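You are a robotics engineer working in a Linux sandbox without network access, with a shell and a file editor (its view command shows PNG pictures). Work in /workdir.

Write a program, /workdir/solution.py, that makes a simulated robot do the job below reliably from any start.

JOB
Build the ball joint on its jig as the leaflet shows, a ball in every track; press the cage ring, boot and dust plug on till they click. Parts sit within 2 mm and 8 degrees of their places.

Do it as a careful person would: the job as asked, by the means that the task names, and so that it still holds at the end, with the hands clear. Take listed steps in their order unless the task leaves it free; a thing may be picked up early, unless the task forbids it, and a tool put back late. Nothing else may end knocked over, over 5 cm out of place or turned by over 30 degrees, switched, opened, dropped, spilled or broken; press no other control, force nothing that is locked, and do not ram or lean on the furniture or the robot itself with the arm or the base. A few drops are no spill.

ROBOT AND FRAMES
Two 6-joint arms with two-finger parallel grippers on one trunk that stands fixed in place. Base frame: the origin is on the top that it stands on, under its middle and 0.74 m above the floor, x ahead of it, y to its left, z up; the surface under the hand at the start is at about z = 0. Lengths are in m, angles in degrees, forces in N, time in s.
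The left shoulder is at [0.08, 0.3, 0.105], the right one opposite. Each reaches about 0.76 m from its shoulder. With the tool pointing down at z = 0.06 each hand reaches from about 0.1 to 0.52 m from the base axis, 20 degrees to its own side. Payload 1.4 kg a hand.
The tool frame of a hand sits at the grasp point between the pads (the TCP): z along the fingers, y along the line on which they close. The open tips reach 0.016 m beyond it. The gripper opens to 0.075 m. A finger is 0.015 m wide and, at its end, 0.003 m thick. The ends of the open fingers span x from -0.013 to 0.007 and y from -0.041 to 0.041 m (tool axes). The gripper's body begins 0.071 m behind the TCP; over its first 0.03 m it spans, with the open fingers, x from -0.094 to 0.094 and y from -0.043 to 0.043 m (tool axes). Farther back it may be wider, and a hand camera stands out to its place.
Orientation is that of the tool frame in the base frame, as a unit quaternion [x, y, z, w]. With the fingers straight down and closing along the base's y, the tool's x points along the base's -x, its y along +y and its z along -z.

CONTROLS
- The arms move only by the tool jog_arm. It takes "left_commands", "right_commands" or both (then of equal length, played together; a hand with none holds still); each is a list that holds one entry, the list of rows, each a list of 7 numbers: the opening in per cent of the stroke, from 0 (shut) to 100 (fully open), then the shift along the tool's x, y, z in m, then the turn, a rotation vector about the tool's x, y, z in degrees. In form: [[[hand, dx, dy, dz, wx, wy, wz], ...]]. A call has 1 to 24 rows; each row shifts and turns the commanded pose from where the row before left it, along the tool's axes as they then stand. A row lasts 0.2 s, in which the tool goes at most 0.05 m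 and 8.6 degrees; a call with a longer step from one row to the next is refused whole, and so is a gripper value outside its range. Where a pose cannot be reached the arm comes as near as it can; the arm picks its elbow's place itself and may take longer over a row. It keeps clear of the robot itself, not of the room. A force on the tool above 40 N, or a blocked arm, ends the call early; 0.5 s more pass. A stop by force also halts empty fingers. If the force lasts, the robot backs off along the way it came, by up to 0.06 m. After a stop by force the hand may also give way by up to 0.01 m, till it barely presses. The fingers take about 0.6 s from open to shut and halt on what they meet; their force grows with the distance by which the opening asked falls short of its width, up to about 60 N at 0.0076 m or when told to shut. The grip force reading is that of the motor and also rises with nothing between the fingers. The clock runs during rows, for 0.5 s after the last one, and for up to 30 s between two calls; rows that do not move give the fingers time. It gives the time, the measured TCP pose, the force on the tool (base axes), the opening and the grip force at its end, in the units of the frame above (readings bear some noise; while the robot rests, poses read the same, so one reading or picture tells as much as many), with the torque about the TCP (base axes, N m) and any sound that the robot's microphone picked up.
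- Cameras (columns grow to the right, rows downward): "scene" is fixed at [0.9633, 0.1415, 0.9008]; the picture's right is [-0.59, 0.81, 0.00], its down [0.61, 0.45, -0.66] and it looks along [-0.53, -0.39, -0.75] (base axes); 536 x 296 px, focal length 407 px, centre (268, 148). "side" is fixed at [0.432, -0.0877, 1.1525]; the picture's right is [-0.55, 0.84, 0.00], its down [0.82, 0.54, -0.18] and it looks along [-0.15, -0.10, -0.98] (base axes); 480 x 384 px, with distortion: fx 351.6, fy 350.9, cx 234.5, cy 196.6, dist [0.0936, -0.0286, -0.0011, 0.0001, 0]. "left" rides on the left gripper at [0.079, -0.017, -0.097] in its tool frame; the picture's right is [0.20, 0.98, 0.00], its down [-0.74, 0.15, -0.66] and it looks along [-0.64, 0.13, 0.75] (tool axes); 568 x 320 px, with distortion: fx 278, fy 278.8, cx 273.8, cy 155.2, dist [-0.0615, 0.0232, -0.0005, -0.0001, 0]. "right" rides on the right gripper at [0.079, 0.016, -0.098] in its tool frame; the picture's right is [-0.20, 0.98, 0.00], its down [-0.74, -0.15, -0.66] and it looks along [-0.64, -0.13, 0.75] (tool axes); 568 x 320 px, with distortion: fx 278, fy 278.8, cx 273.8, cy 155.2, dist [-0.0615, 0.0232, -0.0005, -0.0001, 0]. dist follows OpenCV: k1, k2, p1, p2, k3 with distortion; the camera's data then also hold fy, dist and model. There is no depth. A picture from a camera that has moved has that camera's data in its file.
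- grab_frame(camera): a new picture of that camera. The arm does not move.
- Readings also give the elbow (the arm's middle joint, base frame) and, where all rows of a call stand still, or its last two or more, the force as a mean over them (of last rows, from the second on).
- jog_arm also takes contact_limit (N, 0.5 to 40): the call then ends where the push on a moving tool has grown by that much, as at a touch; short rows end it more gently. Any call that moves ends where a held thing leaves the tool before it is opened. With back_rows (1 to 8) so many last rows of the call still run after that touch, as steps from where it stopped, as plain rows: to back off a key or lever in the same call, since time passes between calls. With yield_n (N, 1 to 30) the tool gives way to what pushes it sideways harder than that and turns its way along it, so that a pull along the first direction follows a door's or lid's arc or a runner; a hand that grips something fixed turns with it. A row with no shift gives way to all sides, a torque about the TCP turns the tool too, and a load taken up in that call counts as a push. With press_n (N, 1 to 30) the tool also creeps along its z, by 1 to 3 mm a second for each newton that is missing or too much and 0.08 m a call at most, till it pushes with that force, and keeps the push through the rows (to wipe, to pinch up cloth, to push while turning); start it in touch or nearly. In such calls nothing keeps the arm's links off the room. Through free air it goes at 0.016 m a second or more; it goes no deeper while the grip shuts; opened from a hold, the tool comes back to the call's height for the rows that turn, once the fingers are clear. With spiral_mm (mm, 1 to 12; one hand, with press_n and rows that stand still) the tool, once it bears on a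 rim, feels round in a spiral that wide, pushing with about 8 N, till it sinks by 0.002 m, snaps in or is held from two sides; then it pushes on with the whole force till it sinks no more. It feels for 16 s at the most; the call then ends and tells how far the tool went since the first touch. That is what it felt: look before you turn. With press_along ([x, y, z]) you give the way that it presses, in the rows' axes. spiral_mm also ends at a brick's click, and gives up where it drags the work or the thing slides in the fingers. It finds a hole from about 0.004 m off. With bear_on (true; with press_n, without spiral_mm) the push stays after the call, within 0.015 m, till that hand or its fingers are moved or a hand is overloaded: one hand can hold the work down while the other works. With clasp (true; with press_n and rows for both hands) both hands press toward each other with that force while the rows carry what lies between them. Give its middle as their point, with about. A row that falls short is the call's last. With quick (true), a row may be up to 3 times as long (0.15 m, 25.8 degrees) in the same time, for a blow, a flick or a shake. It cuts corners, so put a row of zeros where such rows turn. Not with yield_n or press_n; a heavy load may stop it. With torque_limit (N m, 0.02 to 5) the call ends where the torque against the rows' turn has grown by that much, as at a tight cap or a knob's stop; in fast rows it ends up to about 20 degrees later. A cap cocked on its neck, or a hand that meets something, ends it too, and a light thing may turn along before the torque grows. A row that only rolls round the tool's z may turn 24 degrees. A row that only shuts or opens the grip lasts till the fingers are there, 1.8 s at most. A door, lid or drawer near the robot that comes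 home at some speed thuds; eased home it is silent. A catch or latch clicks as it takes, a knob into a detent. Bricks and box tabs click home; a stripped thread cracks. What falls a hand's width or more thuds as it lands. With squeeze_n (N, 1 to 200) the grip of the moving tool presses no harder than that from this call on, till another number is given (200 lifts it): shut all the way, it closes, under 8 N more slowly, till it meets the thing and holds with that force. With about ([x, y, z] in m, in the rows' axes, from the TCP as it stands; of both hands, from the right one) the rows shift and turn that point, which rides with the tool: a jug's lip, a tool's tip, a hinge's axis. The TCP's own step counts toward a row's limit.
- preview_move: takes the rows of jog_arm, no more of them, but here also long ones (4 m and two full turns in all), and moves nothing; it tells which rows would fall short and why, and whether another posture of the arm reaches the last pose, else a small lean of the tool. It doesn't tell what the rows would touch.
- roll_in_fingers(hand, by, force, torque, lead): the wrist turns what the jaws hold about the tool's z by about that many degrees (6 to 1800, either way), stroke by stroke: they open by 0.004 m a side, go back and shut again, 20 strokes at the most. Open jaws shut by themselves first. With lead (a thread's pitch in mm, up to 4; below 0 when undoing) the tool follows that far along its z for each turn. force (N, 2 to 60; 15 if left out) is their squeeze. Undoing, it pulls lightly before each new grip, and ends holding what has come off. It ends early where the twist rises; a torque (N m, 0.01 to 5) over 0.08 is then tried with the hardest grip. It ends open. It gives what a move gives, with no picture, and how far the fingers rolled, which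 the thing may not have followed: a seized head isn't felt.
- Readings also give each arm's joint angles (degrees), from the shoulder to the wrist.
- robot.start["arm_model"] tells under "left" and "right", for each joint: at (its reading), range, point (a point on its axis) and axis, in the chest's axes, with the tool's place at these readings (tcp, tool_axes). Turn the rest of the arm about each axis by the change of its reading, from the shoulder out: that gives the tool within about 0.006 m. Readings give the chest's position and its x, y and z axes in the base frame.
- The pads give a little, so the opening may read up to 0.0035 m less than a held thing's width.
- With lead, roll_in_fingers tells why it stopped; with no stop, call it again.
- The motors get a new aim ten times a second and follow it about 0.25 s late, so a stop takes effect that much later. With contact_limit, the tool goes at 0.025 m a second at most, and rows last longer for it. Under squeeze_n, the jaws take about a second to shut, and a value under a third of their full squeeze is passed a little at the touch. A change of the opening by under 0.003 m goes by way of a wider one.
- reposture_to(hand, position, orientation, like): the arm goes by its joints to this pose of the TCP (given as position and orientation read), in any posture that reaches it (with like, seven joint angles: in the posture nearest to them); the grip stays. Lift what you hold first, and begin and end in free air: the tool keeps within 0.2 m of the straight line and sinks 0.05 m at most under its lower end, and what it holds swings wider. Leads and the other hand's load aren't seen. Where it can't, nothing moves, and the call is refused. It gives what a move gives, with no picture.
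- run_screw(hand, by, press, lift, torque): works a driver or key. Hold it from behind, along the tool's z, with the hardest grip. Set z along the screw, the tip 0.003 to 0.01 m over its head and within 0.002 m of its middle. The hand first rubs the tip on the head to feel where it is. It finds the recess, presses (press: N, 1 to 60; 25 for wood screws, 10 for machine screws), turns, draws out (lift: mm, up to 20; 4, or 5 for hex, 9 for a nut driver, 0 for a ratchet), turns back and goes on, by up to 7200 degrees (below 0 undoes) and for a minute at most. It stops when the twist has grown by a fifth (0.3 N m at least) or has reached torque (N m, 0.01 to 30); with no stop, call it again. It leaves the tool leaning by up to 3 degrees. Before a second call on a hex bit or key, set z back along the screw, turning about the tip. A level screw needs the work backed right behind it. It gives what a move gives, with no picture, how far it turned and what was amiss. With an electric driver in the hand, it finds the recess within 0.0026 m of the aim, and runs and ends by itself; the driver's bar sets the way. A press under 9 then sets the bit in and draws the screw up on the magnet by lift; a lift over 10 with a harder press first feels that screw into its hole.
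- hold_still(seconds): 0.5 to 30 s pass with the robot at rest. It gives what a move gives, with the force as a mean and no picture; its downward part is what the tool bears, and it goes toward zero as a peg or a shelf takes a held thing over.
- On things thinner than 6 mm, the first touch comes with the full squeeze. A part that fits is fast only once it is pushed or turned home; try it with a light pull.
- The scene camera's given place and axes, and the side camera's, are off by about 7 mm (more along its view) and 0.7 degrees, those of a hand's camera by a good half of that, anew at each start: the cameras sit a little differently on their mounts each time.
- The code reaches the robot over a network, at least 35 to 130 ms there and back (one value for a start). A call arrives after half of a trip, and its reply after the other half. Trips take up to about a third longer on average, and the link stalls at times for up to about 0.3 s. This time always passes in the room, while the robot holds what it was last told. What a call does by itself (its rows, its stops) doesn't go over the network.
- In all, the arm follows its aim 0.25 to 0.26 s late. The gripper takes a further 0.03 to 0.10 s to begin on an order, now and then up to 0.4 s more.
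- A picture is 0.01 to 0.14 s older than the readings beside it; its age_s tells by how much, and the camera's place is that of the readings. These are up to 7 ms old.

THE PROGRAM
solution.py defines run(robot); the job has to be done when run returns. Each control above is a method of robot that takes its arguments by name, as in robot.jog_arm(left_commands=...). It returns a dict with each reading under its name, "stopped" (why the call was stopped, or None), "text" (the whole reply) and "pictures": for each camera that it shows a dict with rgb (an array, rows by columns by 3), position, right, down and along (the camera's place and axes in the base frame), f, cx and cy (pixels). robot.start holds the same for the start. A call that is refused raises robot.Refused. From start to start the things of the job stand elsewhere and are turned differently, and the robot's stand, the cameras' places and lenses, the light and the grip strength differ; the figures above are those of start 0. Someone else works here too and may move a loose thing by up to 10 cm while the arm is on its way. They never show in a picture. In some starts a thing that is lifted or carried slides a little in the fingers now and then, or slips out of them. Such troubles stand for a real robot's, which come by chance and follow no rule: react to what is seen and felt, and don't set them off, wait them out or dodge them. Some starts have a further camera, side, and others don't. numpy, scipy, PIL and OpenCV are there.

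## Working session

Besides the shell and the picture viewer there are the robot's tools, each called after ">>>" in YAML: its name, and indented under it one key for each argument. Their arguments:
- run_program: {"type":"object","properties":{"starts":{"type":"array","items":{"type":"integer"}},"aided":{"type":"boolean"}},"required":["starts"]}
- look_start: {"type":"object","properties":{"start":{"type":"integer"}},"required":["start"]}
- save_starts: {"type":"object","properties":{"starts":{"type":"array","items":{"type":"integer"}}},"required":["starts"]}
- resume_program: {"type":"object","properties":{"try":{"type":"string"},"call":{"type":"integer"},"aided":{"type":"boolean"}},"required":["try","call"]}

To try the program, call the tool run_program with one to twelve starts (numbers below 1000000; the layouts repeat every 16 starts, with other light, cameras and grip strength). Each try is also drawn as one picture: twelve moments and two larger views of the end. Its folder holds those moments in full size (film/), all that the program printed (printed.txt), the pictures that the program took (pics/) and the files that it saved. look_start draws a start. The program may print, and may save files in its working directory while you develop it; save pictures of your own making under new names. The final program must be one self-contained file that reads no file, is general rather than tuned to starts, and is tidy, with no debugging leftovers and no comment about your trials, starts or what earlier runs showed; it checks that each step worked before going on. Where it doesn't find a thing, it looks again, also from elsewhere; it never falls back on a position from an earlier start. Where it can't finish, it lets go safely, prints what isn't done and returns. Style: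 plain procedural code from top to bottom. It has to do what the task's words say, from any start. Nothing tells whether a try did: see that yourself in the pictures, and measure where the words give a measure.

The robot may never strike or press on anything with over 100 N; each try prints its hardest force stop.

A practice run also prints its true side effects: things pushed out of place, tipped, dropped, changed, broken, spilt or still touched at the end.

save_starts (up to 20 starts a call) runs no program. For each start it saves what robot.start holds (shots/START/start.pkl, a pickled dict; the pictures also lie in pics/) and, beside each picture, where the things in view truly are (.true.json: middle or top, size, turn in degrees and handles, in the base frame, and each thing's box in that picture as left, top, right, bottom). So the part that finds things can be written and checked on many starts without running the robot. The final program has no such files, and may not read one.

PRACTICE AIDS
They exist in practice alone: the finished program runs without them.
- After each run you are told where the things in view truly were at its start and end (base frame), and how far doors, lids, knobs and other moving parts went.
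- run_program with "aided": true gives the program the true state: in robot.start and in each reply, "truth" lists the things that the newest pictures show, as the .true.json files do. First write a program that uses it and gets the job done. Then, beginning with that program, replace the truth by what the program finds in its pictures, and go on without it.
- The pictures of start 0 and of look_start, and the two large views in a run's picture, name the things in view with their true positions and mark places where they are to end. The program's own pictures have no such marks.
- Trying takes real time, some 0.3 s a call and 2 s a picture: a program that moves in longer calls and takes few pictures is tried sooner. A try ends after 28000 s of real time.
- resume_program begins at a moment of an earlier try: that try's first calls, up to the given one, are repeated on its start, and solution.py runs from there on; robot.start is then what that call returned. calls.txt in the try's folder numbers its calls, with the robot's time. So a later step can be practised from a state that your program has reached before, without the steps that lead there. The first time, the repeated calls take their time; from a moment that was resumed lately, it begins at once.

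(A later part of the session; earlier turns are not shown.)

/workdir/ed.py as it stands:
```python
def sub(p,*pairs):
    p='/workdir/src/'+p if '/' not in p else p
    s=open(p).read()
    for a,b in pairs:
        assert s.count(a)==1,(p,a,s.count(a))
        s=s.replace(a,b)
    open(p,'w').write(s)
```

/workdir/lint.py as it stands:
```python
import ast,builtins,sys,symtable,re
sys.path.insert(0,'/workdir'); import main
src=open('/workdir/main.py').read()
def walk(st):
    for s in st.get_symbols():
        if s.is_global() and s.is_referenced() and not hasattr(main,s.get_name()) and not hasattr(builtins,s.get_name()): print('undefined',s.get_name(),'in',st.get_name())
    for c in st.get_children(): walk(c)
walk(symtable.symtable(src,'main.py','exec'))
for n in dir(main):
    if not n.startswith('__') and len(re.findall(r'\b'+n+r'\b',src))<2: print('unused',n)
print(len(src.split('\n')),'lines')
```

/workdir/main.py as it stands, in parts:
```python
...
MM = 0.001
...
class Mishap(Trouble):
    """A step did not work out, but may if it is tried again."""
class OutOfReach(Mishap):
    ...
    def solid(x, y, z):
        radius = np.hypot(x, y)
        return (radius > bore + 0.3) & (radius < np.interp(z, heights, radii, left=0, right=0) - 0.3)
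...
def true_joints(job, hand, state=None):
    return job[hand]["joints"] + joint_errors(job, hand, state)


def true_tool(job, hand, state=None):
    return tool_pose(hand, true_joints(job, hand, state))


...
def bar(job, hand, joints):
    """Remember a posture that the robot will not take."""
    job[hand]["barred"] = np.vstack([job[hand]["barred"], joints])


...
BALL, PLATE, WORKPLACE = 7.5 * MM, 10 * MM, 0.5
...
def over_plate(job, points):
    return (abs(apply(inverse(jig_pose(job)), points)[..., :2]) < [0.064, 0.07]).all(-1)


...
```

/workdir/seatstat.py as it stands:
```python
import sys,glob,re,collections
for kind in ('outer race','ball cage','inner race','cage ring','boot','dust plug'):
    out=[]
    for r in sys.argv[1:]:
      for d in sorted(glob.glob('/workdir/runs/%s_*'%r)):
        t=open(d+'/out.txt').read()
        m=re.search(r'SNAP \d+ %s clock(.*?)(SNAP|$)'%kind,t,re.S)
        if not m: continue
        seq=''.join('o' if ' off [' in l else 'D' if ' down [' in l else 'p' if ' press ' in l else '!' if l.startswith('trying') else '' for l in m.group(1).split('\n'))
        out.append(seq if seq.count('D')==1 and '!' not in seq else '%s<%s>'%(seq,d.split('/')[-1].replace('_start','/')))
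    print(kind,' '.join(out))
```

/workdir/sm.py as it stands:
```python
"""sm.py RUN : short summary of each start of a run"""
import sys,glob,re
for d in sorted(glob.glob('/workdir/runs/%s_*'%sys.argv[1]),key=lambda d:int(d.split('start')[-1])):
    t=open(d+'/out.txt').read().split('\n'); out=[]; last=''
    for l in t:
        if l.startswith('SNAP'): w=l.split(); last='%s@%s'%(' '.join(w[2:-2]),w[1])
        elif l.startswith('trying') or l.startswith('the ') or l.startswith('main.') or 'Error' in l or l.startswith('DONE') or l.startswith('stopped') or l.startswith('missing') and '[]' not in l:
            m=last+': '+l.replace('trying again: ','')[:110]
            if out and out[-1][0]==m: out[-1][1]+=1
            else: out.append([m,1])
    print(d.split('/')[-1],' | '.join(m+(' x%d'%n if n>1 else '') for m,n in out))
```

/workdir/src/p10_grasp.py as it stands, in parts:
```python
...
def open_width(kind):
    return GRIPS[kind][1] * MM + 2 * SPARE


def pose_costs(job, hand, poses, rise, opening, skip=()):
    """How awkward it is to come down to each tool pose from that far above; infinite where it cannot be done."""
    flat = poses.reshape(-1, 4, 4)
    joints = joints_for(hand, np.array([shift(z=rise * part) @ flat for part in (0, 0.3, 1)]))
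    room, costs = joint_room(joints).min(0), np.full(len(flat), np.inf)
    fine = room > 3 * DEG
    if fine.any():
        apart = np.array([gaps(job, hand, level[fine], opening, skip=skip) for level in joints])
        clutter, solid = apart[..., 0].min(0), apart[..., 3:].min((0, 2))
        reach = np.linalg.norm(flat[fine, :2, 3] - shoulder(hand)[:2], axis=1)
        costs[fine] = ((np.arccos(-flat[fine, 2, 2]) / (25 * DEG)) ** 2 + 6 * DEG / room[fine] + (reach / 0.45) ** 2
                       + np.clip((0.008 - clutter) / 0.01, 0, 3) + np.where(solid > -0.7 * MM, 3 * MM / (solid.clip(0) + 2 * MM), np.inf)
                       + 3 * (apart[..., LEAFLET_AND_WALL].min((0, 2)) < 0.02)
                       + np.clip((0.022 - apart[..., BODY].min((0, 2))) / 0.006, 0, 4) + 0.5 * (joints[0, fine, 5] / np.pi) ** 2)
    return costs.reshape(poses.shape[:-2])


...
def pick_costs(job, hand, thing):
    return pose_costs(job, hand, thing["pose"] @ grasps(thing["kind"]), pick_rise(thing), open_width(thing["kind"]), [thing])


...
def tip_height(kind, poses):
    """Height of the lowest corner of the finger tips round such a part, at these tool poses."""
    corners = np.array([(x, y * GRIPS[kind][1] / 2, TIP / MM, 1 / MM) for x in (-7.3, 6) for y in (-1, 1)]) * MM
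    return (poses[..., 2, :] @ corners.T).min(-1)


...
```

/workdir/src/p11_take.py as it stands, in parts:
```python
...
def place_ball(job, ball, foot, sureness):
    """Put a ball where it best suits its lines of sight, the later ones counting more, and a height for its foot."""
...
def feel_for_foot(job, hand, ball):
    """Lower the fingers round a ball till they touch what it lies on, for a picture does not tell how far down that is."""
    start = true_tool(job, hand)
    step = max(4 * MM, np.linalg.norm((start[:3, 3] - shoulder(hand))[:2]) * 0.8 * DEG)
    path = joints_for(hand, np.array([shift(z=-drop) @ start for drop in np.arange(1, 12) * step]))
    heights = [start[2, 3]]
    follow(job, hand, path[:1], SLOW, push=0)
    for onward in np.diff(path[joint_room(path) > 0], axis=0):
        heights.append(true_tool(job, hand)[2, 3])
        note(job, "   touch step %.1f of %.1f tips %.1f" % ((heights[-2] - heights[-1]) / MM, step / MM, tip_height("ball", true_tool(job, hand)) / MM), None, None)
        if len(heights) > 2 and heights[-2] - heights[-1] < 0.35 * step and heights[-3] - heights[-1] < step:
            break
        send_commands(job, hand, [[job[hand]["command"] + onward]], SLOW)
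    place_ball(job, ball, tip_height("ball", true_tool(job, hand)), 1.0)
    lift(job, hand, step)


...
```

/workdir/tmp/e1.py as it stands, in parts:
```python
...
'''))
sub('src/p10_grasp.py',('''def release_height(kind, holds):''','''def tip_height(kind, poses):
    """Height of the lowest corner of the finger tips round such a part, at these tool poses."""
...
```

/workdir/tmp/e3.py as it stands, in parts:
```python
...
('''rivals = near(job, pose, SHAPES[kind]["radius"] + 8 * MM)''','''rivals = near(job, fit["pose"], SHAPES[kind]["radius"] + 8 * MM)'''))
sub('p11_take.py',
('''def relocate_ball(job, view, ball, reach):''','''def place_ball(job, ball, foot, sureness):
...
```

```bash
cd /workdir && grep -B8 -A12 "left the tool" runs/022_start16/out.txt | cut -c1-150 | grep -v observe; grep -B4 -A8 "left the tool" runs/020_start29/out.txt | cut -c1-150| grep -v observe; python3 sm.py 019 | cut -c1-400; python3 sm.py 020 | cut -c1-400
```

```text
122 #43 jig 0.70 891 [339.45 -11.66   0.57] y-29.0 t0.1 
122 #44 mounted ball cage 0.60 206 [339.52 -11.24  25.14] y-28.8 t0.2 TRUE c [330. -17.  34.] d [9.48 5.76 0.39] yaw -30.0 tilt 0
SNAP 122 inner race clock None
128 #45 inner race 0.51 185 [492.54 -77.53  -0.76] y-3.2 t0.7 TRUE c [482. -84.  17.] d [10.74  6.55 -0.76] yaw -4.0 tilt 0
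130 #46 inner race 0.50 184 [493.25 -76.75  -0.68] y-3.2 t0.6 TRUE c [482. -84.  17.] d [11.41  7.28 -0.68] yaw -4.0 tilt 0
132 #47 inner race 0.54 181 [493.25 -76.68   0.22] y-3.4 t0.4 TRUE c [482. -84.  17.] d [11.32  7.42  0.22] yaw -4.0 tilt 0
134     shut on inner race 29.4 tips 20.7 
136 #48 held inner race 0.59 145 [494.53 -78.88  14.5 ] y-4.1 t0.6 TRUE c [482. -87.  32.] d [12.55  8.28 -0.5 ] yaw -4.0 tilt 0
trying again: the right arm was stopped (stopped in row 9 (right hand): the held thing left the tool; the commanded pose is now the measured one)
the inner race is not in its place
142 #49 jig 0.69 545 [342.4  -11.45  -0.09] y-29.3 t0.3 
142 #50 perched inner race 0.32 80 [324.66 -30.38  44.7 ] y4.1 t9.7 TRUE c [419. -56.  17.] d [-95.25  22.91  44.45] yaw 14.0 tilt 0
145 #51 jig 0.77 966 [339.01  -9.49   1.71] y-28.7 t0.3 
145 #52 perched inner race 0.29 200 [315.78 -31.02  50.57] y-12.0 t9.3 TRUE c [419. -56.  17.] d [-104.7    22.68   50.35] yaw 14.0 tilt 0
148 #53 jig 0.71 861 [337.47 -10.41  -0.92] y-28.9 t0.3 
148 #54 perched inner race 0.38 169 [325.07  -3.37  47.32] y-11.0 t13.5 TRUE c [419. -56.  17.] d [-97.69  53.92  46.84] yaw 14.0 tilt 0
151 #55 jig 0.75 944 [337.65 -12.06  -1.33] y-28.9 t0.2 
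151 #56 perched inner race 0.23 193 [313.1  -27.97  46.61] y-12.4 t5.8 TRUE c [419. -56.  17.] d [-107.51   27.39   46.53] yaw 14.0 tilt 0
163 #59 inner race 0.52 185 [430.15 -49.19  -2.38] y14.3 t0.7 TRUE c [419. -56.  17.] d [11.36  6.76 -2.39] yaw 14.0 tilt 0
117 #46 inner race 0.53 184 [262.77  23.93   0.75] y26.5 t0.4 TRUE c [252.  28.  17.] d [10.87 -4.13  0.75] yaw 27.0 tilt 0
119 #47 inner race 0.46 171 [262.26  23.54   0.51] y25.9 t1.0 TRUE c [252.  28.  17.] d [10.55 -4.54  0.5 ] yaw 27.0 tilt 0
120     shut on inner race 29.0 tips 22.7 
122 #48 held inner race 0.59 141 [264.05  23.02  13.72] y26.3 t0.8 TRUE c [253.  28.  29.] d [11.26 -5.08  1.72] yaw 27.0 tilt 1
trying again: the left arm was stopped (stopped in row 3 (left hand): the held thing left the tool; the commanded pose is now the measured one)
the inner race is not in its place
127 #49 jig 
127 #50 perched inner race 
130 #51 jig 0.75 920 [293.99 171.7   -1.73] y0.0 t0.5 
130 #52 perched inner race 0.25 176 [286.97 189.14  34.04] y21.8 t13.8 TRUE c [244.  26.  17.] d [ 46.69 164.76  33.55] yaw 25.0 tilt 0
133 #53 jig 0.72 855 [294.98 166.01  -0.11] y-0.1 t0.5 
133 #54 perched inner race 0.19 151 [283.98 165.85  31.75] y-5.9 t15.1 TRUE c [244.  26.  17.] d [ 43.65 142.32  31.16] yaw 25.0 tilt 0
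136 #55 jig 0.75 864 [295.53 171.55  -1.55] y0.0 t0.4 
019_start1 inner race@118: the inner race is not where it was seen | boot@369: the jig cannot be made out x3 | end@566: DONE
019_start2 : missing ['boot'] | ball@210: the ball is not where it was seen | end@518: DONE
019_start4 dust plug@369: the hand cannot get to the dust plug x3 | dust plug@369: the right arm was stopped (out of reach) | end@475: DONE
019_start5 ball@193: the fingers did not get down round the ball | end@374: DONE
019_start8 boot@365: the jig cannot be made out x3 | end@561: DONE
019_start9 inner race@103: the inner race is not where it was seen | ball@218: the ball is not where it was seen | ball@253: the ball is not where it was seen | boot@356: the jig cannot be made out x2 | end@490: DONE
019_start10 : missing ['ball'] | ball@275: the right arm was stopped (stopped in row 4 (right hand): the held thing left the tool; the commanded pose is  | ball@327: the ball is not where it was seen x9 | ball@327: the left arm was stopped (out of reach) | ball@327: the ball is not where it was seen x4 | ball@327: main.Trouble: the ball could not be fitted
019_start11 ball cage@100: the ball cage is not where it was seen | ball@310: the left arm was stopped (out of reach) | boot@382: the boot is not where it was seen x14 | boot@382: main.Trouble: the boot could not be fitted
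020_start10 end@540: DONE
020_start11 end@493: DONE
020_start23 end@435: DONE
020_start28 ball cage@54: the ball cage is not where it was seen | ball@255: the ball is not where it was seen | boot@390: the boot does not go in | end@508: DONE
020_start29 outer race@30: the outer race is not where it was seen | inner race@109: the left arm was stopped (stopped in row 3 (left hand): the held thing left the tool; the commanded pose is no | inner race@109: the inner race is not in its place | end@498: DONE
020_start31 ball@300: the fingers missed the ball | ball@300: the ball is not where it was seen | ball@300: the fingers missed the ball x2 | ball@300: the ball is not where it was seen x2 | ball@300: the fingers missed the ball | ball@300: the ball is not where it was seen | ball@300: the fingers missed the ball | ball@512: the ball is not where it was seen x2 | ball@512: the fingers missed the ba
```

```bash
cd /workdir && python3 - <<'E'
from ed import sub
sub('p10_grasp.py',('def pose_costs(job, hand, poses, rise, opening, skip=()):','def pose_costs(job, hand, poses, rise, opening, skip=(), wariness=1):'),
('3 * MM / (solid.clip(0) + 2 * MM)','wariness * 3 * MM / (solid.clip(0) + 2 * MM)'),
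('open_width(thing["kind"]), [thing])','open_width(thing["kind"]), [thing], 3)'))
sub('p11_take.py',('''    place_ball(job, ball, tip_height("ball", true_tool(job, hand)), 1.0)
''','''    foot = tip_height("ball", true_tool(job, hand))
    if foot > PLATE + 6 * MM and over_plate(job, ball["pose"][:3, 3]):
        bar(job, hand, true_joints(job, hand))
        raise Mishap("the fingers came down on the jig beside the ball")
    place_ball(job, ball, foot, 1.0)
'''))
E
./build.sh; python3 lint.py
```

```text
undefined x in top
undefined y in top
undefined rim in top
2304 lines
```

>>> run_program:
  starts: [101,102,103,105,106,107,108,109,110,113,115,116]
  aided: true

```text
start 101: the program did not end by itself; ended at 340 s after 248 calls; force stops 0; side effects: none; picture: runs/023_start101/film.png
truly, at the start (base frame, m): outer race middle [0.397, 0.558, 0.013], turned -77.0 degrees; ball cage middle [0.188, 0.124, 0.009], turned 29.0 degrees; inner race middle [0.288, 0.402, 0.017], turned 172.0 degrees; steel ball middle [0.08, 0.111, 0.008], turned -24.0 degrees; steel ball middle [0.371, 0.116, 0.008], turned 30.0 degrees; steel ball middle [0.387, 0.231, 0.008], turned 133.0 degrees; steel ball middle [0.284, 0.015, 0.018], turned -59.0 degrees; steel ball middle [0.305, 0.161, 0.008], turned 97.0 degrees; steel ball middle [0.109, 0.022, 0.008], turned 80.0 degrees; cage ring middle [0.404, 0.302, 0.006], turned -19.0 degrees; rubber boot middle [0.415, 0.021, 0.035], turned 118.0 degrees; dust plug middle [0.201, 0.228, 0.015], turned 42.0 degrees; stepped jaw middle [0.383, -0.119, 0.012], turned -87.0 degrees; stepped jaw middle [0.327, -0.119, 0.012], turned -96.0 degrees; leaflet middle [0.617, -0.4, 0.133], turned -90.0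 degrees; leaflet middle [0.612, 0.18, 0.133], turned -92.0 degrees
truly, at the end (base frame, m): outer race middle [0.283, 0.27, 0.033], turned -90.0 degrees; ball cage middle [0.284, 0.27, 0.034], turned 30.0 degrees; inner race middle [0.288, 0.402, 0.017], turned 171.0 degrees; steel ball middle [0.08, 0.111, 0.008], turned -24.0 degrees; steel ball middle [0.371, 0.116, 0.008], turned 30.0 degrees; steel ball middle [0.387, 0.231, 0.008], turned 133.0 degrees; steel ball middle [0.284, 0.015, 0.018], turned -59.0 degrees; steel ball middle [0.305, 0.161, 0.008], turned 97.0 degrees; steel ball middle [0.109, 0.022, 0.008], turned 80.0 degrees; cage ring middle [0.404, 0.302, 0.006], turned -19.0 degrees; rubber boot middle [0.365, -0.034, 0.035], turned 119.0 degrees; dust plug middle [0.201, 0.228, 0.015], turned 42.0 degrees; setting ring middle [0.266, -0.57, 0.013], turned 180.0 degrees; probe cradle middle [0.353, -0.552, 0.018], turned -95.0 degrees; gauge probe middle [0.293, -0.684, 0.018], turned -90.0 degrees; probe rest middle [0.293, -0.682, 0.011], turned -90.0 degrees

start 102: the program ran to its end; ended at 659 s after 593 calls; force stops 0; side effects: none; picture: runs/023_start102/film.png
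truly, at the start (base frame, m): outer race middle [0.22, 0.473, 0.013], turned 157.0 degrees; ball cage middle [0.429, 0.049, 0.009], turned 180.0 degrees; inner race middle [0.176, 0.129, 0.017], turned -66.0 degrees; steel ball middle [0.306, 0.12, 0.018], turned 99.0 degrees; steel ball middle [0.231, 0.188, 0.018], turned 39.0 degrees; steel ball middle [0.411, -0.165, 0.008], turned -121.0 degrees; steel ball middle [0.118, 0.128, 0.008], turned 133.0 degrees; steel ball middle [0.33, 0.2, 0.018], turned -14.0 degrees; steel ball middle [0.382, 0.108, 0.008], turned -16.0 degrees; cage ring middle [0.406, 0.164, 0.006], turned -88.0 degrees; rubber boot middle [0.323, 0.036, 0.035], turned 180.0 degrees; dust plug middle [0.316, 0.402, 0.015], turned -179.0 degrees; stepped jaw middle [0.383, -0.219, 0.012], turned -87.0 degrees; stepped jaw middle [0.327, -0.219, 0.012], turned -96.0 degrees; stepped jaw middle [0.267, -0.219, 0.012], turned -86.0 degrees; leaflet middle [0.59, 0.073, 0.133], turned -90.0 degrees
truly, at the end (base frame, m): outer race middle [0.283, 0.17, 0.033], turned 90.0 degrees; ball cage middle [0.283, 0.17, 0.034], turned 150.0 degrees; inner race middle [0.283, 0.17, 0.042], turned -90.0 degrees; steel ball middle [0.259, 0.156, 0.036], turned 160.0 degrees; steel ball middle [0.283, 0.197, 0.036], turned 17.0 degrees; steel ball middle [0.307, 0.156, 0.036], turned -91.0 degrees; steel ball middle [0.283, 0.143, 0.036], turned 113.0 degrees; steel ball middle [0.307, 0.184, 0.036], turned -44.0 degrees; steel ball middle [0.259, 0.184, 0.036], turned 21.0 degrees; cage ring middle [0.283, 0.17, 0.05], turned -27.0 degrees; rubber boot middle [0.283, 0.17, 0.074], turned -149.0 degrees; dust plug middle [0.283, 0.17, 0.113], turned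 96.0 degrees; roller middle [0.128, 0.612, 0.016], turned -90.0 degrees; roller middle [0.128, 0.645, 0.016], turned -90.0 degrees; thumb nut middle [0.253, 0.645, 0.007], turned -180.0 degrees; setting ring middle [0.266, -0.67, 0.013], turned 180.0 degrees
DONE

start 103: the program ran to its end; ended at 441 s after 429 calls; force stops 0; side effects: none; picture: runs/023_start103/film.png
truly, at the start (base frame, m): outer race middle [0.258, 0.452, 0.013], turned -5.0 degrees; ball cage middle [0.38, 0.516, 0.009], turned -9.0 degrees; inner race middle [0.404, 0.344, 0.017], turned 54.0 degrees; steel ball middle [0.449, 0.264, 0.008], turned -4.0 degrees; steel ball middle [0.418, 0.208, 0.008], turned 44.0 degrees; steel ball middle [0.138, 0.19, 0.008], turned -116.0 degrees; steel ball middle [0.191, 0.128, 0.008], turned -89.0 degrees; steel ball middle [0.257, 0.369, 0.008], turned 18.0 degrees; steel ball middle [0.146, -0.018, 0.008], turned 13.0 degrees; cage ring middle [0.13, 0.103, 0.006], turned 173.0 degrees; rubber boot middle [0.411, 0.018, 0.035], turned 155.0 degrees; dust plug middle [0.165, 0.242, 0.015], turned -37.0 degrees; stepped jaw middle [0.383, -0.119, 0.012], turned -87.0 degrees; stepped jaw middle [0.327, -0.119, 0.012], turned -96.0 degrees; leaflet middle [0.617, -0.4, 0.133], turned -90.0 degrees; leaflet middle [0.596, 0.145, 0.133], turned -93.0 degrees
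truly, at the end (base frame, m): outer race middle [0.283, 0.27, 0.033], turned -30.0 degrees; inner race middle [0.283, 0.27, 0.042], turned 150.0 degrees; steel ball middle [0.307, 0.284, 0.036], turned -96.0 degrees; steel ball middle [0.259, 0.256, 0.036], turned 141.0 degrees; steel ball middle [0.307, 0.257, 0.036], turned -117.0 degrees; steel ball middle [0.283, 0.243, 0.036], turned -122.0 degrees; steel ball middle [0.259, 0.283, 0.036], turned -58.0 degrees; steel ball middle [0.283, 0.298, 0.036], turned 13.0 degrees; cage ring middle [0.283, 0.27, 0.05], turned -111.0 degrees; rubber boot middle [0.283, 0.27, 0.074], turned 170.0 degrees; dust plug middle [0.283, 0.27, 0.113], turned -79.0 degrees; stepped jaw middle [0.383, -0.119, 0.012], turned -87.0 degrees; stepped jaw middle [0.327, -0.119, 0.012], turned -96.0 degrees; leaflet middle [0.617, -0.4, 0.133], turned -90.0 degrees; stepped jaw middle [0.267, -0.119, 0.012], turned -86.0 degrees; roller middle [0.128, 0.712, 0.016], turned -90.0 degrees
DONE

start 105: the program ran to its end; ended at 464 s after 438 calls; force stops 0; side effects: none; picture: runs/023_start105/film.png
truly, at the start (base frame, m): outer race middle [0.353, 0.367, 0.013], turned 141.0 degrees; ball cage middle [0.211, 0.038, 0.009], turned 168.0 degrees; inner race middle [0.165, 0.448, 0.017], turned -77.0 degrees; steel ball middle [0.133, 0.03, 0.008], turned 136.0 degrees; steel ball middle [0.322, 0.036, 0.008], turned 42.0 degrees; steel ball middle [0.233, 0.282, 0.008], turned 93.0 degrees; steel ball middle [0.183, -0.106, 0.008], turned 89.0 degrees; steel ball middle [0.45, 0.237, 0.008], turned 177.0 degrees; steel ball middle [0.178, 0.16, 0.008], turned 72.0 degrees; cage ring middle [0.377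, 0.204, 0.006], turned -33.0 degrees; rubber boot middle [0.456, 0.011, 0.035], turned -78.0 degrees; dust plug middle [0.155, 0.209, 0.015], turned -74.0 degrees; stepped jaw middle [0.383, -0.219, 0.012], turned -87.0 degrees; stepped jaw middle [0.327, -0.219, 0.012], turned -96.0 degrees; stepped jaw middle [0.267, -0.219, 0.012], turned -86.0 degrees; leaflet middle [0.629, 0.141, 0.133], turned -91.0 degrees
truly, at the end (base frame, m): outer race middle [0.283, 0.17, 0.033], turned 90.0 degrees; ball cage middle [0.283, 0.17, 0.034], turned -150.0 degrees; inner race middle [0.283, 0.17, 0.042], turned 150.0 degrees; steel ball middle [0.307, 0.184, 0.036], turned -134.0 degrees; steel ball middle [0.26, 0.157, 0.036], turned 102.0 degrees; steel ball middle [0.283, 0.198, 0.036], turned -17.0 degrees; steel ball middle [0.307, 0.157, 0.036], turned 171.0 degrees; steel ball middle [0.26, 0.184, 0.036], turned 47.0 degrees; cage ring middle [0.283, 0.17, 0.05], turned -59.0 degrees; rubber boot middle [0.283, 0.17, 0.074], turned -78.0 degrees; dust plug middle [0.283, 0.17, 0.113], turned -104.0 degrees; roller middle [0.128, 0.612, 0.016], turned -90.0 degrees; roller middle [0.128, 0.645, 0.016], turned -90.0 degrees; thumb nut middle [0.253, 0.645, 0.007], turned -180.0 degrees; roller middle [0.128, 0.678, 0.016], turned -90.0 degrees; roller rest middle [0.128, 0.678, 0.01], turned -90.0 degrees
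DONE

start 106: the program ran to its end; ended at 596 s after 506 calls; force stops 0; side effects: none; picture: runs/023_start106/film.png
truly, at the start (base frame, m): outer race middle [0.118, 0.072, 0.013], turned -47.0 degrees; ball cage middle [0.387, 0.195, 0.009], turned 6.0 degrees; inner race middle [0.199, 0.203, 0.017], turned -150.0 degrees; steel ball middle [0.228, -0.255, 0.008], turned 176.0 degrees; steel ball middle [0.521, -0.24, 0.008], turned -145.0 degrees; steel ball middle [0.105, -0.055, 0.008], turned -165.0 degrees; steel ball middle [0.481, -0.268, 0.008], turned 83.0 degrees; steel ball middle [0.298, 0.183, 0.008], turned -136.0 degrees; steel ball middle [0.26, 0.175, 0.008], turned 93.0 degrees; cage ring middle [0.409, 0.104, 0.006], turned 34.0 degrees; rubber boot middle [0.415, -0.153, 0.035], turned -1.0 degrees; dust plug middle [0.211, 0.331, 0.015], turned 68.0 degrees; stepped jaw middle [0.383, -0.319, 0.012], turned -87.0 degrees; stepped jaw middle [0.327, -0.319, 0.012], turned -96.0 degrees; stepped jaw middle [0.267, -0.319, 0.012], turned -86.0 degrees; ball holder middle [0.263, -0.165, 0.005], turned -90.0 degrees
truly, at the end (base frame, m): outer race middle [0.283, 0.07, 0.033], turned -30.0 degrees; ball cage middle [0.283, 0.07, 0.034], turned -30.0 degrees; inner race middle [0.283, 0.07, 0.042], turned 150.0 degrees; steel ball middle [0.307, 0.083, 0.036], turned -76.0 degrees; steel ball middle [0.283, 0.097, 0.036], turned 154.0 degrees; steel ball middle [0.26, 0.084, 0.036], turned 13.0 degrees; cage ring middle [0.283, 0.07, 0.05], turned 63.0 degrees; rubber boot middle [0.283, 0.07, 0.074], turned 29.0 degrees; dust plug middle [0.283, 0.07, 0.113], turned -23.0 degrees; roller middle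 [0.128, 0.512, 0.016], turned -90.0 degrees; roller middle [0.128, 0.545, 0.016], turned -90.0 degrees; roller middle [0.128, 0.578, 0.016], turned -90.0 degrees; thumb nut middle [0.253, 0.545, 0.007], turned -180.0 degrees; roller rest middle [0.128, 0.578, 0.01], turned -90.0 degrees; roller middle [0.128, 0.611, 0.016], turned -90.0 degrees; stepped jaw middle [0.267, -0.319, 0.012], turned -86.0 degrees
DONE

start 107: the program ran to its end; ended at 43 s after 28 calls; force stops 0; side effects: none; picture: runs/023_start107/film.png
truly, at the start (base frame, m): outer race middle [0.158, 0.056, 0.013], turned 74.0 degrees; ball cage middle [0.279, 0.314, 0.009], turned 109.0 degrees; inner race middle [0.372, 0.298, 0.017], turned 114.0 degrees; steel ball middle [0.33, 0.205, 0.018], turned -7.0 degrees; steel ball middle [0.239, 0.055, 0.008], turned 79.0 degrees; steel ball middle [0.317, 0.132, 0.018], turned -83.0 degrees; steel ball middle [0.139, 0.191, 0.008], turned 7.0 degrees; steel ball middle [0.087, -0.124, 0.008], turned -41.0 degrees; steel ball middle [0.387, 0.014, 0.008], turned 151.0 degrees; cage ring middle [0.323, 0.057, 0.006], turned -65.0 degrees; rubber boot middle [0.492, -0.11, 0.035], turned -136.0 degrees; dust plug middle [0.412, 0.123, 0.015], turned -125.0 degrees; stepped jaw middle [0.383, -0.219, 0.012], turned -87.0 degrees; stepped jaw middle [0.327, -0.219, 0.012], turned -96.0 degrees; stepped jaw middle [0.267, -0.219, 0.012], turned -86.0 degrees; leaflet middle [0.593, 0.195, 0.133], turned -101.0 degrees
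truly, at the end (base frame, m): outer race middle [0.158, 0.056, 0.013], turned 74.0 degrees; ball cage middle [0.279, 0.314, 0.009], turned 109.0 degrees; inner race middle [0.372, 0.298, 0.017], turned 114.0 degrees; steel ball middle [0.33, 0.205, 0.018], turned -7.0 degrees; steel ball middle [0.239, 0.055, 0.008], turned 79.0 degrees; steel ball middle [0.317, 0.132, 0.018], turned -83.0 degrees; steel ball middle [0.139, 0.191, 0.008], turned 7.0 degrees; steel ball middle [0.087, -0.124, 0.008], turned -41.0 degrees; steel ball middle [0.387, 0.014, 0.008], turned 151.0 degrees; cage ring middle [0.323, 0.057, 0.006], turned -65.0 degrees; rubber boot middle [0.492, -0.11, 0.035], turned -136.0 degrees; dust plug middle [0.412, 0.123, 0.015], turned -125.0 degrees; stepped jaw middle [0.383, -0.219, 0.012], turned -87.0 degrees; stepped jaw middle [0.327, -0.219, 0.012], turned -96.0 degrees; stepped jaw middle [0.267, -0.219, 0.012], turned -86.0 degrees; ball holder middle [0.263, -0.065, 0.005], turned -90.0 degrees
ing(job))
    ~~~~~~~^^^^^
  File "/workdir/main.py", line 2277, in prepare
    search_once(job, [hand])
    ~~~~~~~~~~~^^^^^^^^^^^^^
  File "/workdir/main.py", line 1565, in search_once
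    raise Trouble("no arm can get to a place to look from")
main.Trouble: no arm can get to a place to look from

start 108: the program ran to its end; ended at 499 s after 456 calls; force stops 0; side effects: none; picture: runs/023_start108/film.png
truly, at the start (base frame, m): outer race middle [0.128, 0.127, 0.013], turned 28.0 degrees; ball cage middle [0.253, -0.059, 0.009], turned -137.0 degrees; inner race middle [0.256, 0.258, 0.017], turned -108.0 degrees; steel ball middle [0.484, -0.216, 0.008], turned -36.0 degrees; steel ball middle [0.124, -0.053, 0.018], turned -145.0 degrees; steel ball middle [0.319, -0.119, 0.008], turned 149.0 degrees; steel ball middle [0.379, -0.146, 0.008], turned 155.0 degrees; steel ball middle [0.429, -0.079, 0.008], turned -3.0 degrees; steel ball middle [0.434, 0.046, 0.008], turned 67.0 degrees; cage ring middle [0.366, -0.01, 0.006], turned -161.0 degrees; rubber boot middle [0.294, -0.207, 0.035], turned 172.0 degrees; dust plug middle [0.339, 0.171, 0.015], turned -106.0 degrees; stepped jaw middle [0.383, -0.319, 0.012], turned -87.0 degrees; stepped jaw middle [0.327, -0.319, 0.012], turned -96.0 degrees; stepped jaw middle [0.267, -0.319, 0.012], turned -86.0 degrees; leaflet middle [0.567, 0.117, 0.133], turned -88.0 degrees
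truly, at the end (base frame, m): outer race middle [0.283, 0.07, 0.033], turned 30.0 degrees; ball cage middle [0.283, 0.07, 0.034], turned -90.0 degrees; inner race middle [0.283, 0.07, 0.042], turned -150.0 degrees; steel ball middle [0.307, 0.056, 0.036], turned -71.0 degrees; steel ball middle [0.306, 0.084, 0.036], turned 4.0 degrees; steel ball middle [0.282, 0.097, 0.036], turned 148.0 degrees; steel ball middle [0.283, 0.043, 0.036], turned 142.0 degrees; steel ball middle [0.259, 0.056, 0.036], turned 171.0 degrees; steel ball middle [0.259, 0.083, 0.036], turned 176.0 degrees; cage ring middle [0.283, 0.07, 0.05], turned -100.0 degrees; rubber boot middle [0.283, 0.07, 0.074], turned -142.0 degrees; dust plug middle [0.283, 0.07, 0.113], turned -90.0 degrees; roller middle [0.128, 0.512, 0.016], turned -90.0 degrees; roller middle [0.128, 0.545, 0.016], turned -90.0 degrees; thumb nut middle [0.253, 0.545, 0.007], turned -180.0 degrees; roller middle [0.128, 0.578, 0.016], turned -90.0 degrees
DONE

start 109: the program ran to its end; ended at 569 s after 513 calls; force stops 0; side effects: none; picture: runs/023_start109/film.png
truly, at the start (base frame, m): outer race middle [0.348, 0.329, 0.013], turned 178.0 degrees; ball cage middle [0.313, 0.472, 0.009], turned -137.0 degrees; inner race middle [0.252, 0.028, 0.017], turned -123.0 degrees; steel ball middle [0.103, 0.022, 0.008], turned -21.0 degrees; steel ball middle [0.154, -0.018, 0.008], turned -43.0 degrees; steel ball middle [0.07, -0.042, 0.008], turned 152.0 degrees; steel ball middle [0.451, -0.125, 0.008], turned -31.0 degrees; steel ball middle [0.344, -0.002, 0.008], turned -94.0 degrees; steel ball middle [0.335, 0.066, 0.008], turned -74.0 degrees; cage ring middle [0.225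, 0.308, 0.006], turned 9.0 degrees; rubber boot middle [0.142, 0.14, 0.035], turned -8.0 degrees; dust plug middle [0.154, 0.354, 0.015], turned -115.0 degrees; stepped jaw middle [0.383, -0.219, 0.012], turned -87.0 degrees; stepped jaw middle [0.327, -0.219, 0.012], turned -96.0 degrees; stepped jaw middle [0.267, -0.219, 0.012], turned -86.0 degrees; leaflet middle [0.585, 0.177, 0.133], turned -80.0 degrees
truly, at the end (base frame, m): outer race middle [0.283, 0.17, 0.033], turned 150.0 degrees; ball cage middle [0.283, 0.171, 0.034], turned 151.0 degrees; inner race middle [0.283, 0.17, 0.042], turned -90.0 degrees; steel ball middle [0.307, 0.184, 0.036], turned 63.0 degrees; steel ball middle [0.283, 0.198, 0.036], turned -60.0 degrees; steel ball middle [0.283, 0.143, 0.036], turned 76.0 degrees; steel ball middle [0.307, 0.157, 0.036], turned 0.0 degrees; steel ball middle [0.26, 0.156, 0.036], turned -20.0 degrees; steel ball middle [0.259, 0.184, 0.036], turned -65.0 degrees; cage ring middle [0.283, 0.171, 0.05], turned -36.0 degrees; rubber boot middle [0.283, 0.17, 0.074], turned -8.0 degrees; dust plug middle [0.283, 0.17, 0.113], turned 139.0 degrees; stepped jaw middle [0.383, -0.219, 0.012], turned -87.0 degrees; stepped jaw middle [0.327, -0.219, 0.012], turned -96.0 degrees; stepped jaw middle [0.267, -0.219, 0.012], turned -86.0 degrees; roller middle [0.128, 0.612, 0.016], turned -90.0 degrees
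DONE

start 110: the program did not end by itself; ended at 381 s after 332 calls; force stops 0; side effects: none; picture: runs/023_start110/film.png
truly, at the start (base frame, m): outer race middle [0.005, -0.149, 0.013], turned 153.0 degrees; ball cage middle [0.104, 0.042, 0.009], turned 85.0 degrees; inner race middle [0.363, -0.116, 0.017], turned -62.0 degrees; steel ball middle [0.262, -0.277, 0.008], turned -79.0 degrees; steel ball middle [0.358, -0.547, 0.008], turned -139.0 degrees; steel ball middle [0.429, -0.347, 0.018], turned 22.0 degrees; steel ball middle [0.191, -0.214, 0.018], turned 13.0 degrees; steel ball middle [0.481, -0.233, 0.008], turned 175.0 degrees; steel ball middle [0.475, -0.286, 0.008], turned -48.0 degrees; cage ring middle [0.3, -0.044, 0.006], turned -129.0 degrees; rubber boot middle [0.174, -0.355, 0.035], turned -20.0 degrees; dust plug middle [0.351, -0.215, 0.015], turned 23.0 degrees; ball holder middle [0.373, -0.355, 0.005], turned -45.0 degrees; stepped jaw middle [0.527, -0.418, 0.012], turned -51.0 degrees; stepped jaw middle [0.485, -0.461, 0.012], turned -41.0 degrees; stepped jaw middle [0.567, -0.378, 0.012], turned -42.0 degrees
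truly, at the end (base frame, m): outer race middle [0.222, -0.175, 0.033], turned -45.0 degrees; ball cage middle [0.221, -0.175, 0.034], turned 16.0 degrees; inner race middle [0.221, -0.175, 0.042], turned -45.0 degrees; steel ball middle [0.195, -0.182, 0.036], turned -65.0 degrees; steel ball middle [0.241, -0.194, 0.036], turned -109.0 degrees; steel ball middle [0.229, -0.148, 0.036], turned -142.0 degrees; steel ball middle [0.191, -0.214, 0.018], turned 13.0 degrees; steel ball middle [0.214, -0.201, 0.036], turned -108.0 degrees; steel ball middle [0.248, -0.168, 0.036], turned -17.0 degrees; cage ring middle [0.3, -0.044, 0.006], turned -129.0 degrees; rubber boot middle [0.174, -0.355, 0.035], turned -20.0 degrees; dust plug middle [0.351, -0.215, 0.015], turned 23.0 degrees; thumb nut middle [-0.136, 0.14, 0.007], turned -135.0 degrees; roller middle [-0.201, 0.028, 0.016], turned -45.0 degrees; roller middle [-0.224, 0.052, 0.016], turned -45.0 degrees; thumb nut middle [-0.185, 0.19, 0.007], turned -135.0 degrees

start 113: the program ran to its end; ended at 473 s after 447 calls; force stops 0; side effects: none; picture: runs/023_start113/film.png
truly, at the start (base frame, m): outer race middle [0.197, -0.002, 0.013], turned 140.0 degrees; ball cage middle [0.339, -0.053, 0.009], turned -164.0 degrees; inner race middle [0.441, -0.232, 0.017], turned -17.0 degrees; steel ball middle [0.44, -0.448, 0.008], turned 44.0 degrees; steel ball middle [0.369, -0.268, 0.008], turned -80.0 degrees; steel ball middle [0.35, -0.487, 0.008], turned -80.0 degrees; steel ball middle [0.393, -0.138, 0.008], turned 104.0 degrees; steel ball middle [0.194, -0.212, 0.008], turned -97.0 degrees; cage ring middle [0.469, -0.124, 0.006], turned -161.0 degrees; rubber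 boot middle [0.578, -0.293, 0.035], turned 130.0 degrees; dust plug middle [0.142, 0.058, 0.015], turned 128.0 degrees; ball holder middle [0.444, -0.355, 0.005], turned -45.0 degrees; stepped jaw middle [0.556, -0.461, 0.012], turned -41.0 degrees; stepped jaw middle [0.598, -0.418, 0.012], turned -51.0 degrees; stepped jaw middle [0.638, -0.378, 0.012], turned -42.0 degrees; leaflet middle [0.538, 0.02, 0.133], turned -45.0 degrees
truly, at the end (base frame, m): outer race middle [0.292, -0.175, 0.033], turned 135.0 degrees; ball cage middle [0.291, -0.175, 0.034], turned -165.0 degrees; inner race middle [0.292, -0.175, 0.042], turned 15.0 degrees; steel ball middle [0.318, -0.167, 0.036], turned 176.0 degrees; steel ball middle [0.272, -0.155, 0.036], turned -87.0 degrees; steel ball middle [0.265, -0.181, 0.036], turned 103.0 degrees; steel ball middle [0.285, -0.201, 0.036], turned -13.0 degrees; cage ring middle [0.291, -0.175, 0.05], turned -174.0 degrees; rubber boot middle [0.292, -0.175, 0.074], turned 159.0 degrees; dust plug middle [0.292, -0.175, 0.113], turned 82.0 degrees; ball holder middle [0.444, -0.355, 0.005], turned -45.0 degrees; leaflet middle [0.538, 0.02, 0.133], turned -45.0 degrees; stepped jaw middle [0.556, -0.461, 0.012], turned -41.0 degrees; stepped jaw middle [0.598, -0.418, 0.012], turned -51.0 degrees; thumb nut middle [-0.065, 0.14, 0.007], turned -135.0 degrees
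DONE

start 115: the program ran to its end; ended at 490 s after 465 calls; force stops 0; side effects: none; picture: runs/023_start115/film.png
truly, at the start (base frame, m): outer race middle [0.121, 0.047, 0.013], turned 48.0 degrees; ball cage middle [-0.064, 0.092, 0.009], turned -119.0 degrees; inner race middle [0.051, 0.144, 0.017], turned -156.0 degrees; steel ball middle [0.493, 0.284, 0.008], turned 49.0 degrees; steel ball middle [0.187, 0.352, 0.008], turned 60.0 degrees; steel ball middle [0.433, 0.264, 0.008], turned 171.0 degrees; steel ball middle [0.269, 0.28, 0.008], turned 63.0 degrees; steel ball middle [0.491, 0.385, 0.008], turned -134.0 degrees; steel ball middle [0.334, 0.2, 0.008], turned 139.0 degrees; cage ring middle [0.284, 0.138, 0.006], turned -86.0 degrees; rubber boot middle [0.224, 0.442, 0.035], turned -84.0 degrees; dust plug middle [0.119, 0.389, 0.015], turned -60.0 degrees; ball holder middle [0.355, 0.373, 0.005], turned 45.0 degrees; stepped jaw middle [0.461, 0.485, 0.012], turned 49.0 degrees; stepped jaw middle [0.418, 0.527, 0.012], turned 39.0 degrees; stepped jaw middle [0.378, 0.567, 0.012], turned 48.0 degrees
truly, at the end (base frame, m): outer race middle [0.175, 0.221, 0.033], turned -15.0 degrees; ball cage middle [0.175, 0.221, 0.034], turned 105.0 degrees; inner race middle [0.175, 0.221, 0.042], turned -74.0 degrees; steel ball middle [0.148, 0.229, 0.036], turned 54.0 degrees; steel ball middle [0.195, 0.241, 0.036], turned 16.0 degrees; steel ball middle [0.156, 0.201, 0.036], turned 63.0 degrees; steel ball middle [0.202, 0.214, 0.036], turned 71.0 degrees; steel ball middle [0.182, 0.195, 0.036], turned 63.0 degrees; cage ring middle [0.175, 0.221, 0.05], turned -56.0 degrees; rubber boot middle [0.175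, 0.221, 0.074], turned -167.0 degrees; dust plug middle [0.174, 0.222, 0.114], turned -95.0 degrees; leaflet middle [0.014, 0.514, 0.133], turned 50.0 degrees; ball holder middle [0.355, 0.373, 0.005], turned 45.0 degrees; stepped jaw middle [0.378, 0.567, 0.012], turned 48.0 degrees; stepped jaw middle [0.418, 0.527, 0.012], turned 39.0 degrees; stepped jaw middle [0.461, 0.485, 0.012], turned 49.0 degrees
DONE

start 116: the program ran to its end; ended at 554 s after 530 calls; force stops 0; side effects: none; picture: runs/023_start116/film.png
truly, at the start (base frame, m): outer race middle [0.098, -0.084, 0.013], turned -90.0 degrees; ball cage middle [0.139, 0.101, 0.009], turned 56.0 degrees; inner race middle [0.239, 0.03, 0.017], turned -27.0 degrees; steel ball middle [0.338, -0.2, 0.008], turned -160.0 degrees; steel ball middle [0.261, -0.231, 0.008], turned 9.0 degrees; steel ball middle [0.325, 0.013, 0.008], turned 35.0 degrees; steel ball middle [0.252, -0.145, 0.018], turned -10.0 degrees; steel ball middle [0.329, -0.041, 0.008], turned -176.0 degrees; steel ball middle [0.149, -0.269, 0.008], turned -2.0 degrees; cage ring middle [0.127, -0.207, 0.006], turned 52.0 degrees; rubber boot middle [0.457, -0.146, 0.035], turned -43.0 degrees; dust plug middle [-0.012, 0.099, 0.015], turned 140.0 degrees; ball holder middle [0.373, -0.284, 0.005], turned -45.0 degrees; stepped jaw middle [0.485, -0.39, 0.012], turned -41.0 degrees; stepped jaw middle [0.527, -0.347, 0.012], turned -51.0 degrees; stepped jaw middle [0.567, -0.308, 0.012], turned -42.0 degrees
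truly, at the end (base frame, m): outer race middle [0.221, -0.104, 0.033], turned -105.0 degrees; ball cage middle [0.221, -0.104, 0.034], turned 76.0 degrees; inner race middle [0.221, -0.104, 0.042], turned -45.0 degrees; steel ball middle [0.248, -0.097, 0.036], turned -145.0 degrees; steel ball middle [0.195, -0.111, 0.036], turned 23.0 degrees; steel ball middle [0.202, -0.085, 0.036], turned 38.0 degrees; steel ball middle [0.228, -0.078, 0.036], turned 99.0 degrees; steel ball middle [0.214, -0.13, 0.036], turned -145.0 degrees; steel ball middle [0.241, -0.123, 0.036], turned 6.0 degrees; cage ring middle [0.221, -0.104, 0.05], turned 130.0 degrees; rubber boot middle [0.221, -0.104, 0.074], turned -29.0 degrees; dust plug middle [0.222, -0.104, 0.113], turned 65.0 degrees; ball holder middle [0.373, -0.284, 0.005], turned -45.0 degrees; stepped jaw middle [0.485, -0.39, 0.012], turned -41.0 degrees; stepped jaw middle [0.527, -0.347, 0.012], turned -51.0 degrees; stepped jaw middle [0.567, -0.308, 0.012], turned -42.0 degrees
DONE
```

```bash
cd /workdir; python3 sm.py 023 | cut -c1-500; ls runs/023_start101 runs/023_start110; tail -5 runs/023_start101/printed.txt runs/023_start110/printed.txt; tail -4 runs/023_start101/calls.txt runs/023_start110/calls.txt | cut -c1-200; tail -12 runs/023_start101/out.txt | cut -c1-220; tail -8 runs/023_start110/out.txt | cut -c1-220; cat runs/023_start107/out.txt | cut -c1-200
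```

```text
023_start101 inner race@105: the inner race is not between the fingers | inner race@105: the inner race is not in its place
023_start102 dust plug@551: the dust plug is not where it was seen | end@591: DONE
023_start103 end@427: DONE
023_start105 end@436: DONE
023_start106 : missing ['ball'] | end@504: DONE
023_start107 : main.Trouble: no arm can get to a place to look from
023_start108 end@454: DONE
023_start109 boot@399: the boot does not go in | end@511: DONE
023_start110 
023_start113 end@445: DONE
023_start115 end@463: DONE
023_start116 cage ring@387: the right arm was stopped (stopped in row 14 (right hand): the held thing left the tool; the commanded pose is | cage ring@387: the cage ring is not in its place | end@528: DONE
runs/023_start101:
calls.txt
film
film.png
out.txt
pics
printed.txt
solution.py

runs/023_start110:
calls.txt
film
film.png
out.txt
pics
printed.txt
solution.py
201 #70 observe boot407,24:0.24 b376,221:0.50 b362,115:0.50 b296,155:0.50 b285,23:0.50 ring401,302:0.27 plug196,232:0.31 b98,27:0.50 b71,116:0.50 b227,754:0.08 race288,290:0.30 b205,742:0.02 race282,401:0.18 boot353,-30:
205 #71 observe boot407,24:0.24 b375,229:0.50 b361,120:0.50 b295,162:0.50 b285,23:0.50 ring401,302:0.27 plug196,232:0.31 b98,27:0.50 b71,116:0.50 b227,754:0.08 race288,290:0.30 b205,742:0.02 race282,401:0.18 boot353,-30:
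209 #72 observe boot407,24:0.24 b375,229:0.50 b361,120:0.50 b295,162:0.50 b285,23:0.50 ring401,302:0.27 plug196,232:0.31 b98,27:0.50 b71,116:0.50 b227,754:0.08 race288,290:0.30 b205,742:0.02 race282,401:0.18 boot353,-30:
213 #73 observe boot407,24:0.24 b375,229:0.50 b360,121:0.50 b296,162:0.50 b285,23:0.50 ring401,302:0.27 plug196,232:0.31 b98,27:0.50 b71,116:0.50 b227,754:0.08 race288,290:0.30 b205,742:0.02 race282,401:0.18 boot353,-30:
217 #74 observe boot407,24:0.24 b375,229:0.50 b360,121:0.50 b296,162:0.50 b285,23:0.50 ring401,302:0.27 plug196,232:0.31 b98,27:0.50 b71,116:0.50 b227,754:0.08 race288,290:0.30 b205,742:0.02 race282,401:0.18 boot353,-30:
222 #75 observe boot407,24:0.24 b375,229:0.50 b360,121:0.50 b295,166:0.50 b285,23:0.50 ring401,302:0.27 plug196,232:0.31 b98,27:0.50 b71,116:0.50 b227,754:0.08 race288,290:0.30 b205,742:0.02 race282,401:0.18 boot353,-30:
226 #76 observe boot407,24:0.24 b374,231:0.50 b360,121:0.50 b297,165:0.50 b285,23:0.50 ring401,302:0.27 plug196,232:0.31 b98,27:0.50 b71,116:0.50 b227,754:0.08 race288,290:0.30 b205,742:0.02 race282,401:0.18 boot353,-30:
230 #77 observe boot407,24:0.24 b370,230:0.50 b356,119:0.50 b292,164:0.50 b285,23:0.50 ring401,302:0.27 plug196,232:0.31 b97,27:0.50 b70,116:0.50 b227,754:0.08 race288,290:0.30 b205,742:0.02 race282,401:0.18 boot353,-30:
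234 #78 observe boot407,24:0.24 b370,230:0.50 b356,119:0.50 b292,164:0.50 b285,23:0.50 ring401,302:0.27 plug196,232:0.31 b97,27:0.50 b70,116:0.50 b227,754:0.08 race288,290:0.30 b205,742:0.02 race282,401:0.18 boot353,-30:
238 #79 observe boot407,24:0.24 b370,230:0.50 b357,121:0.50 b294,166:0.50 b285,23:0.50 ring401,302:0.27 plug196,232:0.31 b97,27:0.50 b70,116:0.50 b227,754:0.08 race288,290:0.30 b205,742:0.02 race282,401:0.18 boot353,-30:
242 #80 observe boot407,24:0.24 b373,237:0.50 b357,121:0.50 b294,166:0.50 b285,23:0.50 ring401,302:0.27 plug196,232:0.31 b99,31:0.50 b70,116:0.50 b227,754:0.08 race288,290:0.30 b205,742:0.02 race282,401:0.18 boot353,-30:
248 #81 observe boot407,24:0.24 b373,237:0.50 b357,121:0.50 b294,166:0.50 b285,23:0.50 ring401,302:0.27 plug196,232:0.31 b99,31:0.50 b70,116:0.50 b227,754:0.08 race288,290:0.30 b205,742:0.02 race282,401:0.18 boot353,-30:
308  off [ 0.02 -0.29 48.3 ] -0.1 tilt 0.1 
313 #108 jig 0.63 593 [ 215.15 -181.91   -0.38] y-15.5 t0.1 
313 #109 tracks [0.53] 
SNAP 313 ball clock None
318 #110 observe b184,-219:0.50 ring293,-51:0.26 boot165,-359:0.30 b580,-376:0.08 b533,-437:0.01 plug345,-222:0.32 b197,-234:0.07 
322 #111 observe b184,-219:0.50 ring293,-51:0.26 boot165,-359:0.30 b580,-376:0.08 b533,-437:0.01 plug345,-222:0.32 
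326 #112 observe b184,-219:0.50 ring293,-51:0.26 b580,-376:0.08 b533,-437:0.01 plug345,-222:0.32 boot165,-364:0.29 
332 #113 observe b184,-219:0.50 ring293,-51:0.26 b580,-376:0.08 b533,-437:0.01 plug345,-222:0.32 boot165,-364:0.29 b159,-198:0.00 
7 #0 recognise 0.88 0.82 561 [289.32 168.88   1.72] y1.4 t1.0 
7 #1 jig 0.82 561 [289.3  168.92   1.77] y1.4 t1.0 
10 #2 jig 0.85 565 [278.62 165.84  -1.3 ] y1.3 t0.1 
13 #3 jig 0.80 516 [278.85 174.86   0.3 ] y0.3 t0.5 
16 #4 jig 0.79 558 [276.03 169.31   0.59] y0.4 t0.7 
19 #5 jig 0.83 567 [275.16 173.74  -1.89] y0.3 t0.5 
22 #6 jig 0.38 528 [276.32 174.27  -4.22] y0.3 t0.7 
27 #7 jig 0.72 545 [273.66 170.55  -4.54] y0.5 t1.2 
27 #8 observe cage273,314:0.09 plug407,125:0.23 b311,133:0.19 b325,208:0.14 b234,220:0.02 
27 #9 observe cage273,314:0.09 plug407,125:0.23 b311,133:0.19 b325,207:0.39 race365,300:0.09 ring318,57:0.22 b234,53:0.25 b216,-16:0.04 
27 #10 observe plug407,125:0.23 b311,133:0.09 b325,207:0.45 ring318,57:0.22 b233,56:0.50 race153,56:0.17 cage272,315:0.16 race366,300:0.12 b84,-122:0.25 b301,-90:0.15 b267,-93:0.02 b300,-52:0.02 b231,
27 #11 observe plug407,125:0.23 b314,131:0.25 b325,207:0.46 b233,56:0.50 race153,56:0.17 cage272,315:0.16 race366,300:0.12 b84,-122:0.25 b301,-90:0.15 b267,-93:0.02 b300,-52:0.02 b231,-93:0.01 ring319
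27 #12 observe plug407,125:0.23 b314,131:0.31 b324,207:0.50 b235,55:0.50 race153,56:0.17 cage272,315:0.16 race366,300:0.12 b84,-122:0.25 b301,-90:0.15 b267,-93:0.02 b300,-52:0.02 b231,-93:0.01 ring319
Traceback (most recent call last):
  File "/workdir/dev2.py", line 25, in wrap_run
    try: body(job)
         ~~~~^^^^^
  File "solution.py", line 5, in body
    prepare(job); print('missing',missing(job))
    ~~~~~~~^^^^^
  File "/workdir/main.py", line 2277, in prepare
    search_once(job, [hand])
    ~~~~~~~~~~~^^^^^^^^^^^^^
  File "/workdir/main.py", line 1565, in search_once
    raise Trouble("no arm can get to a place to look from")
main.Trouble: no arm can get to a place to look fromtail: option used in invalid context -- 5
tail: option used in invalid context -- 4
```

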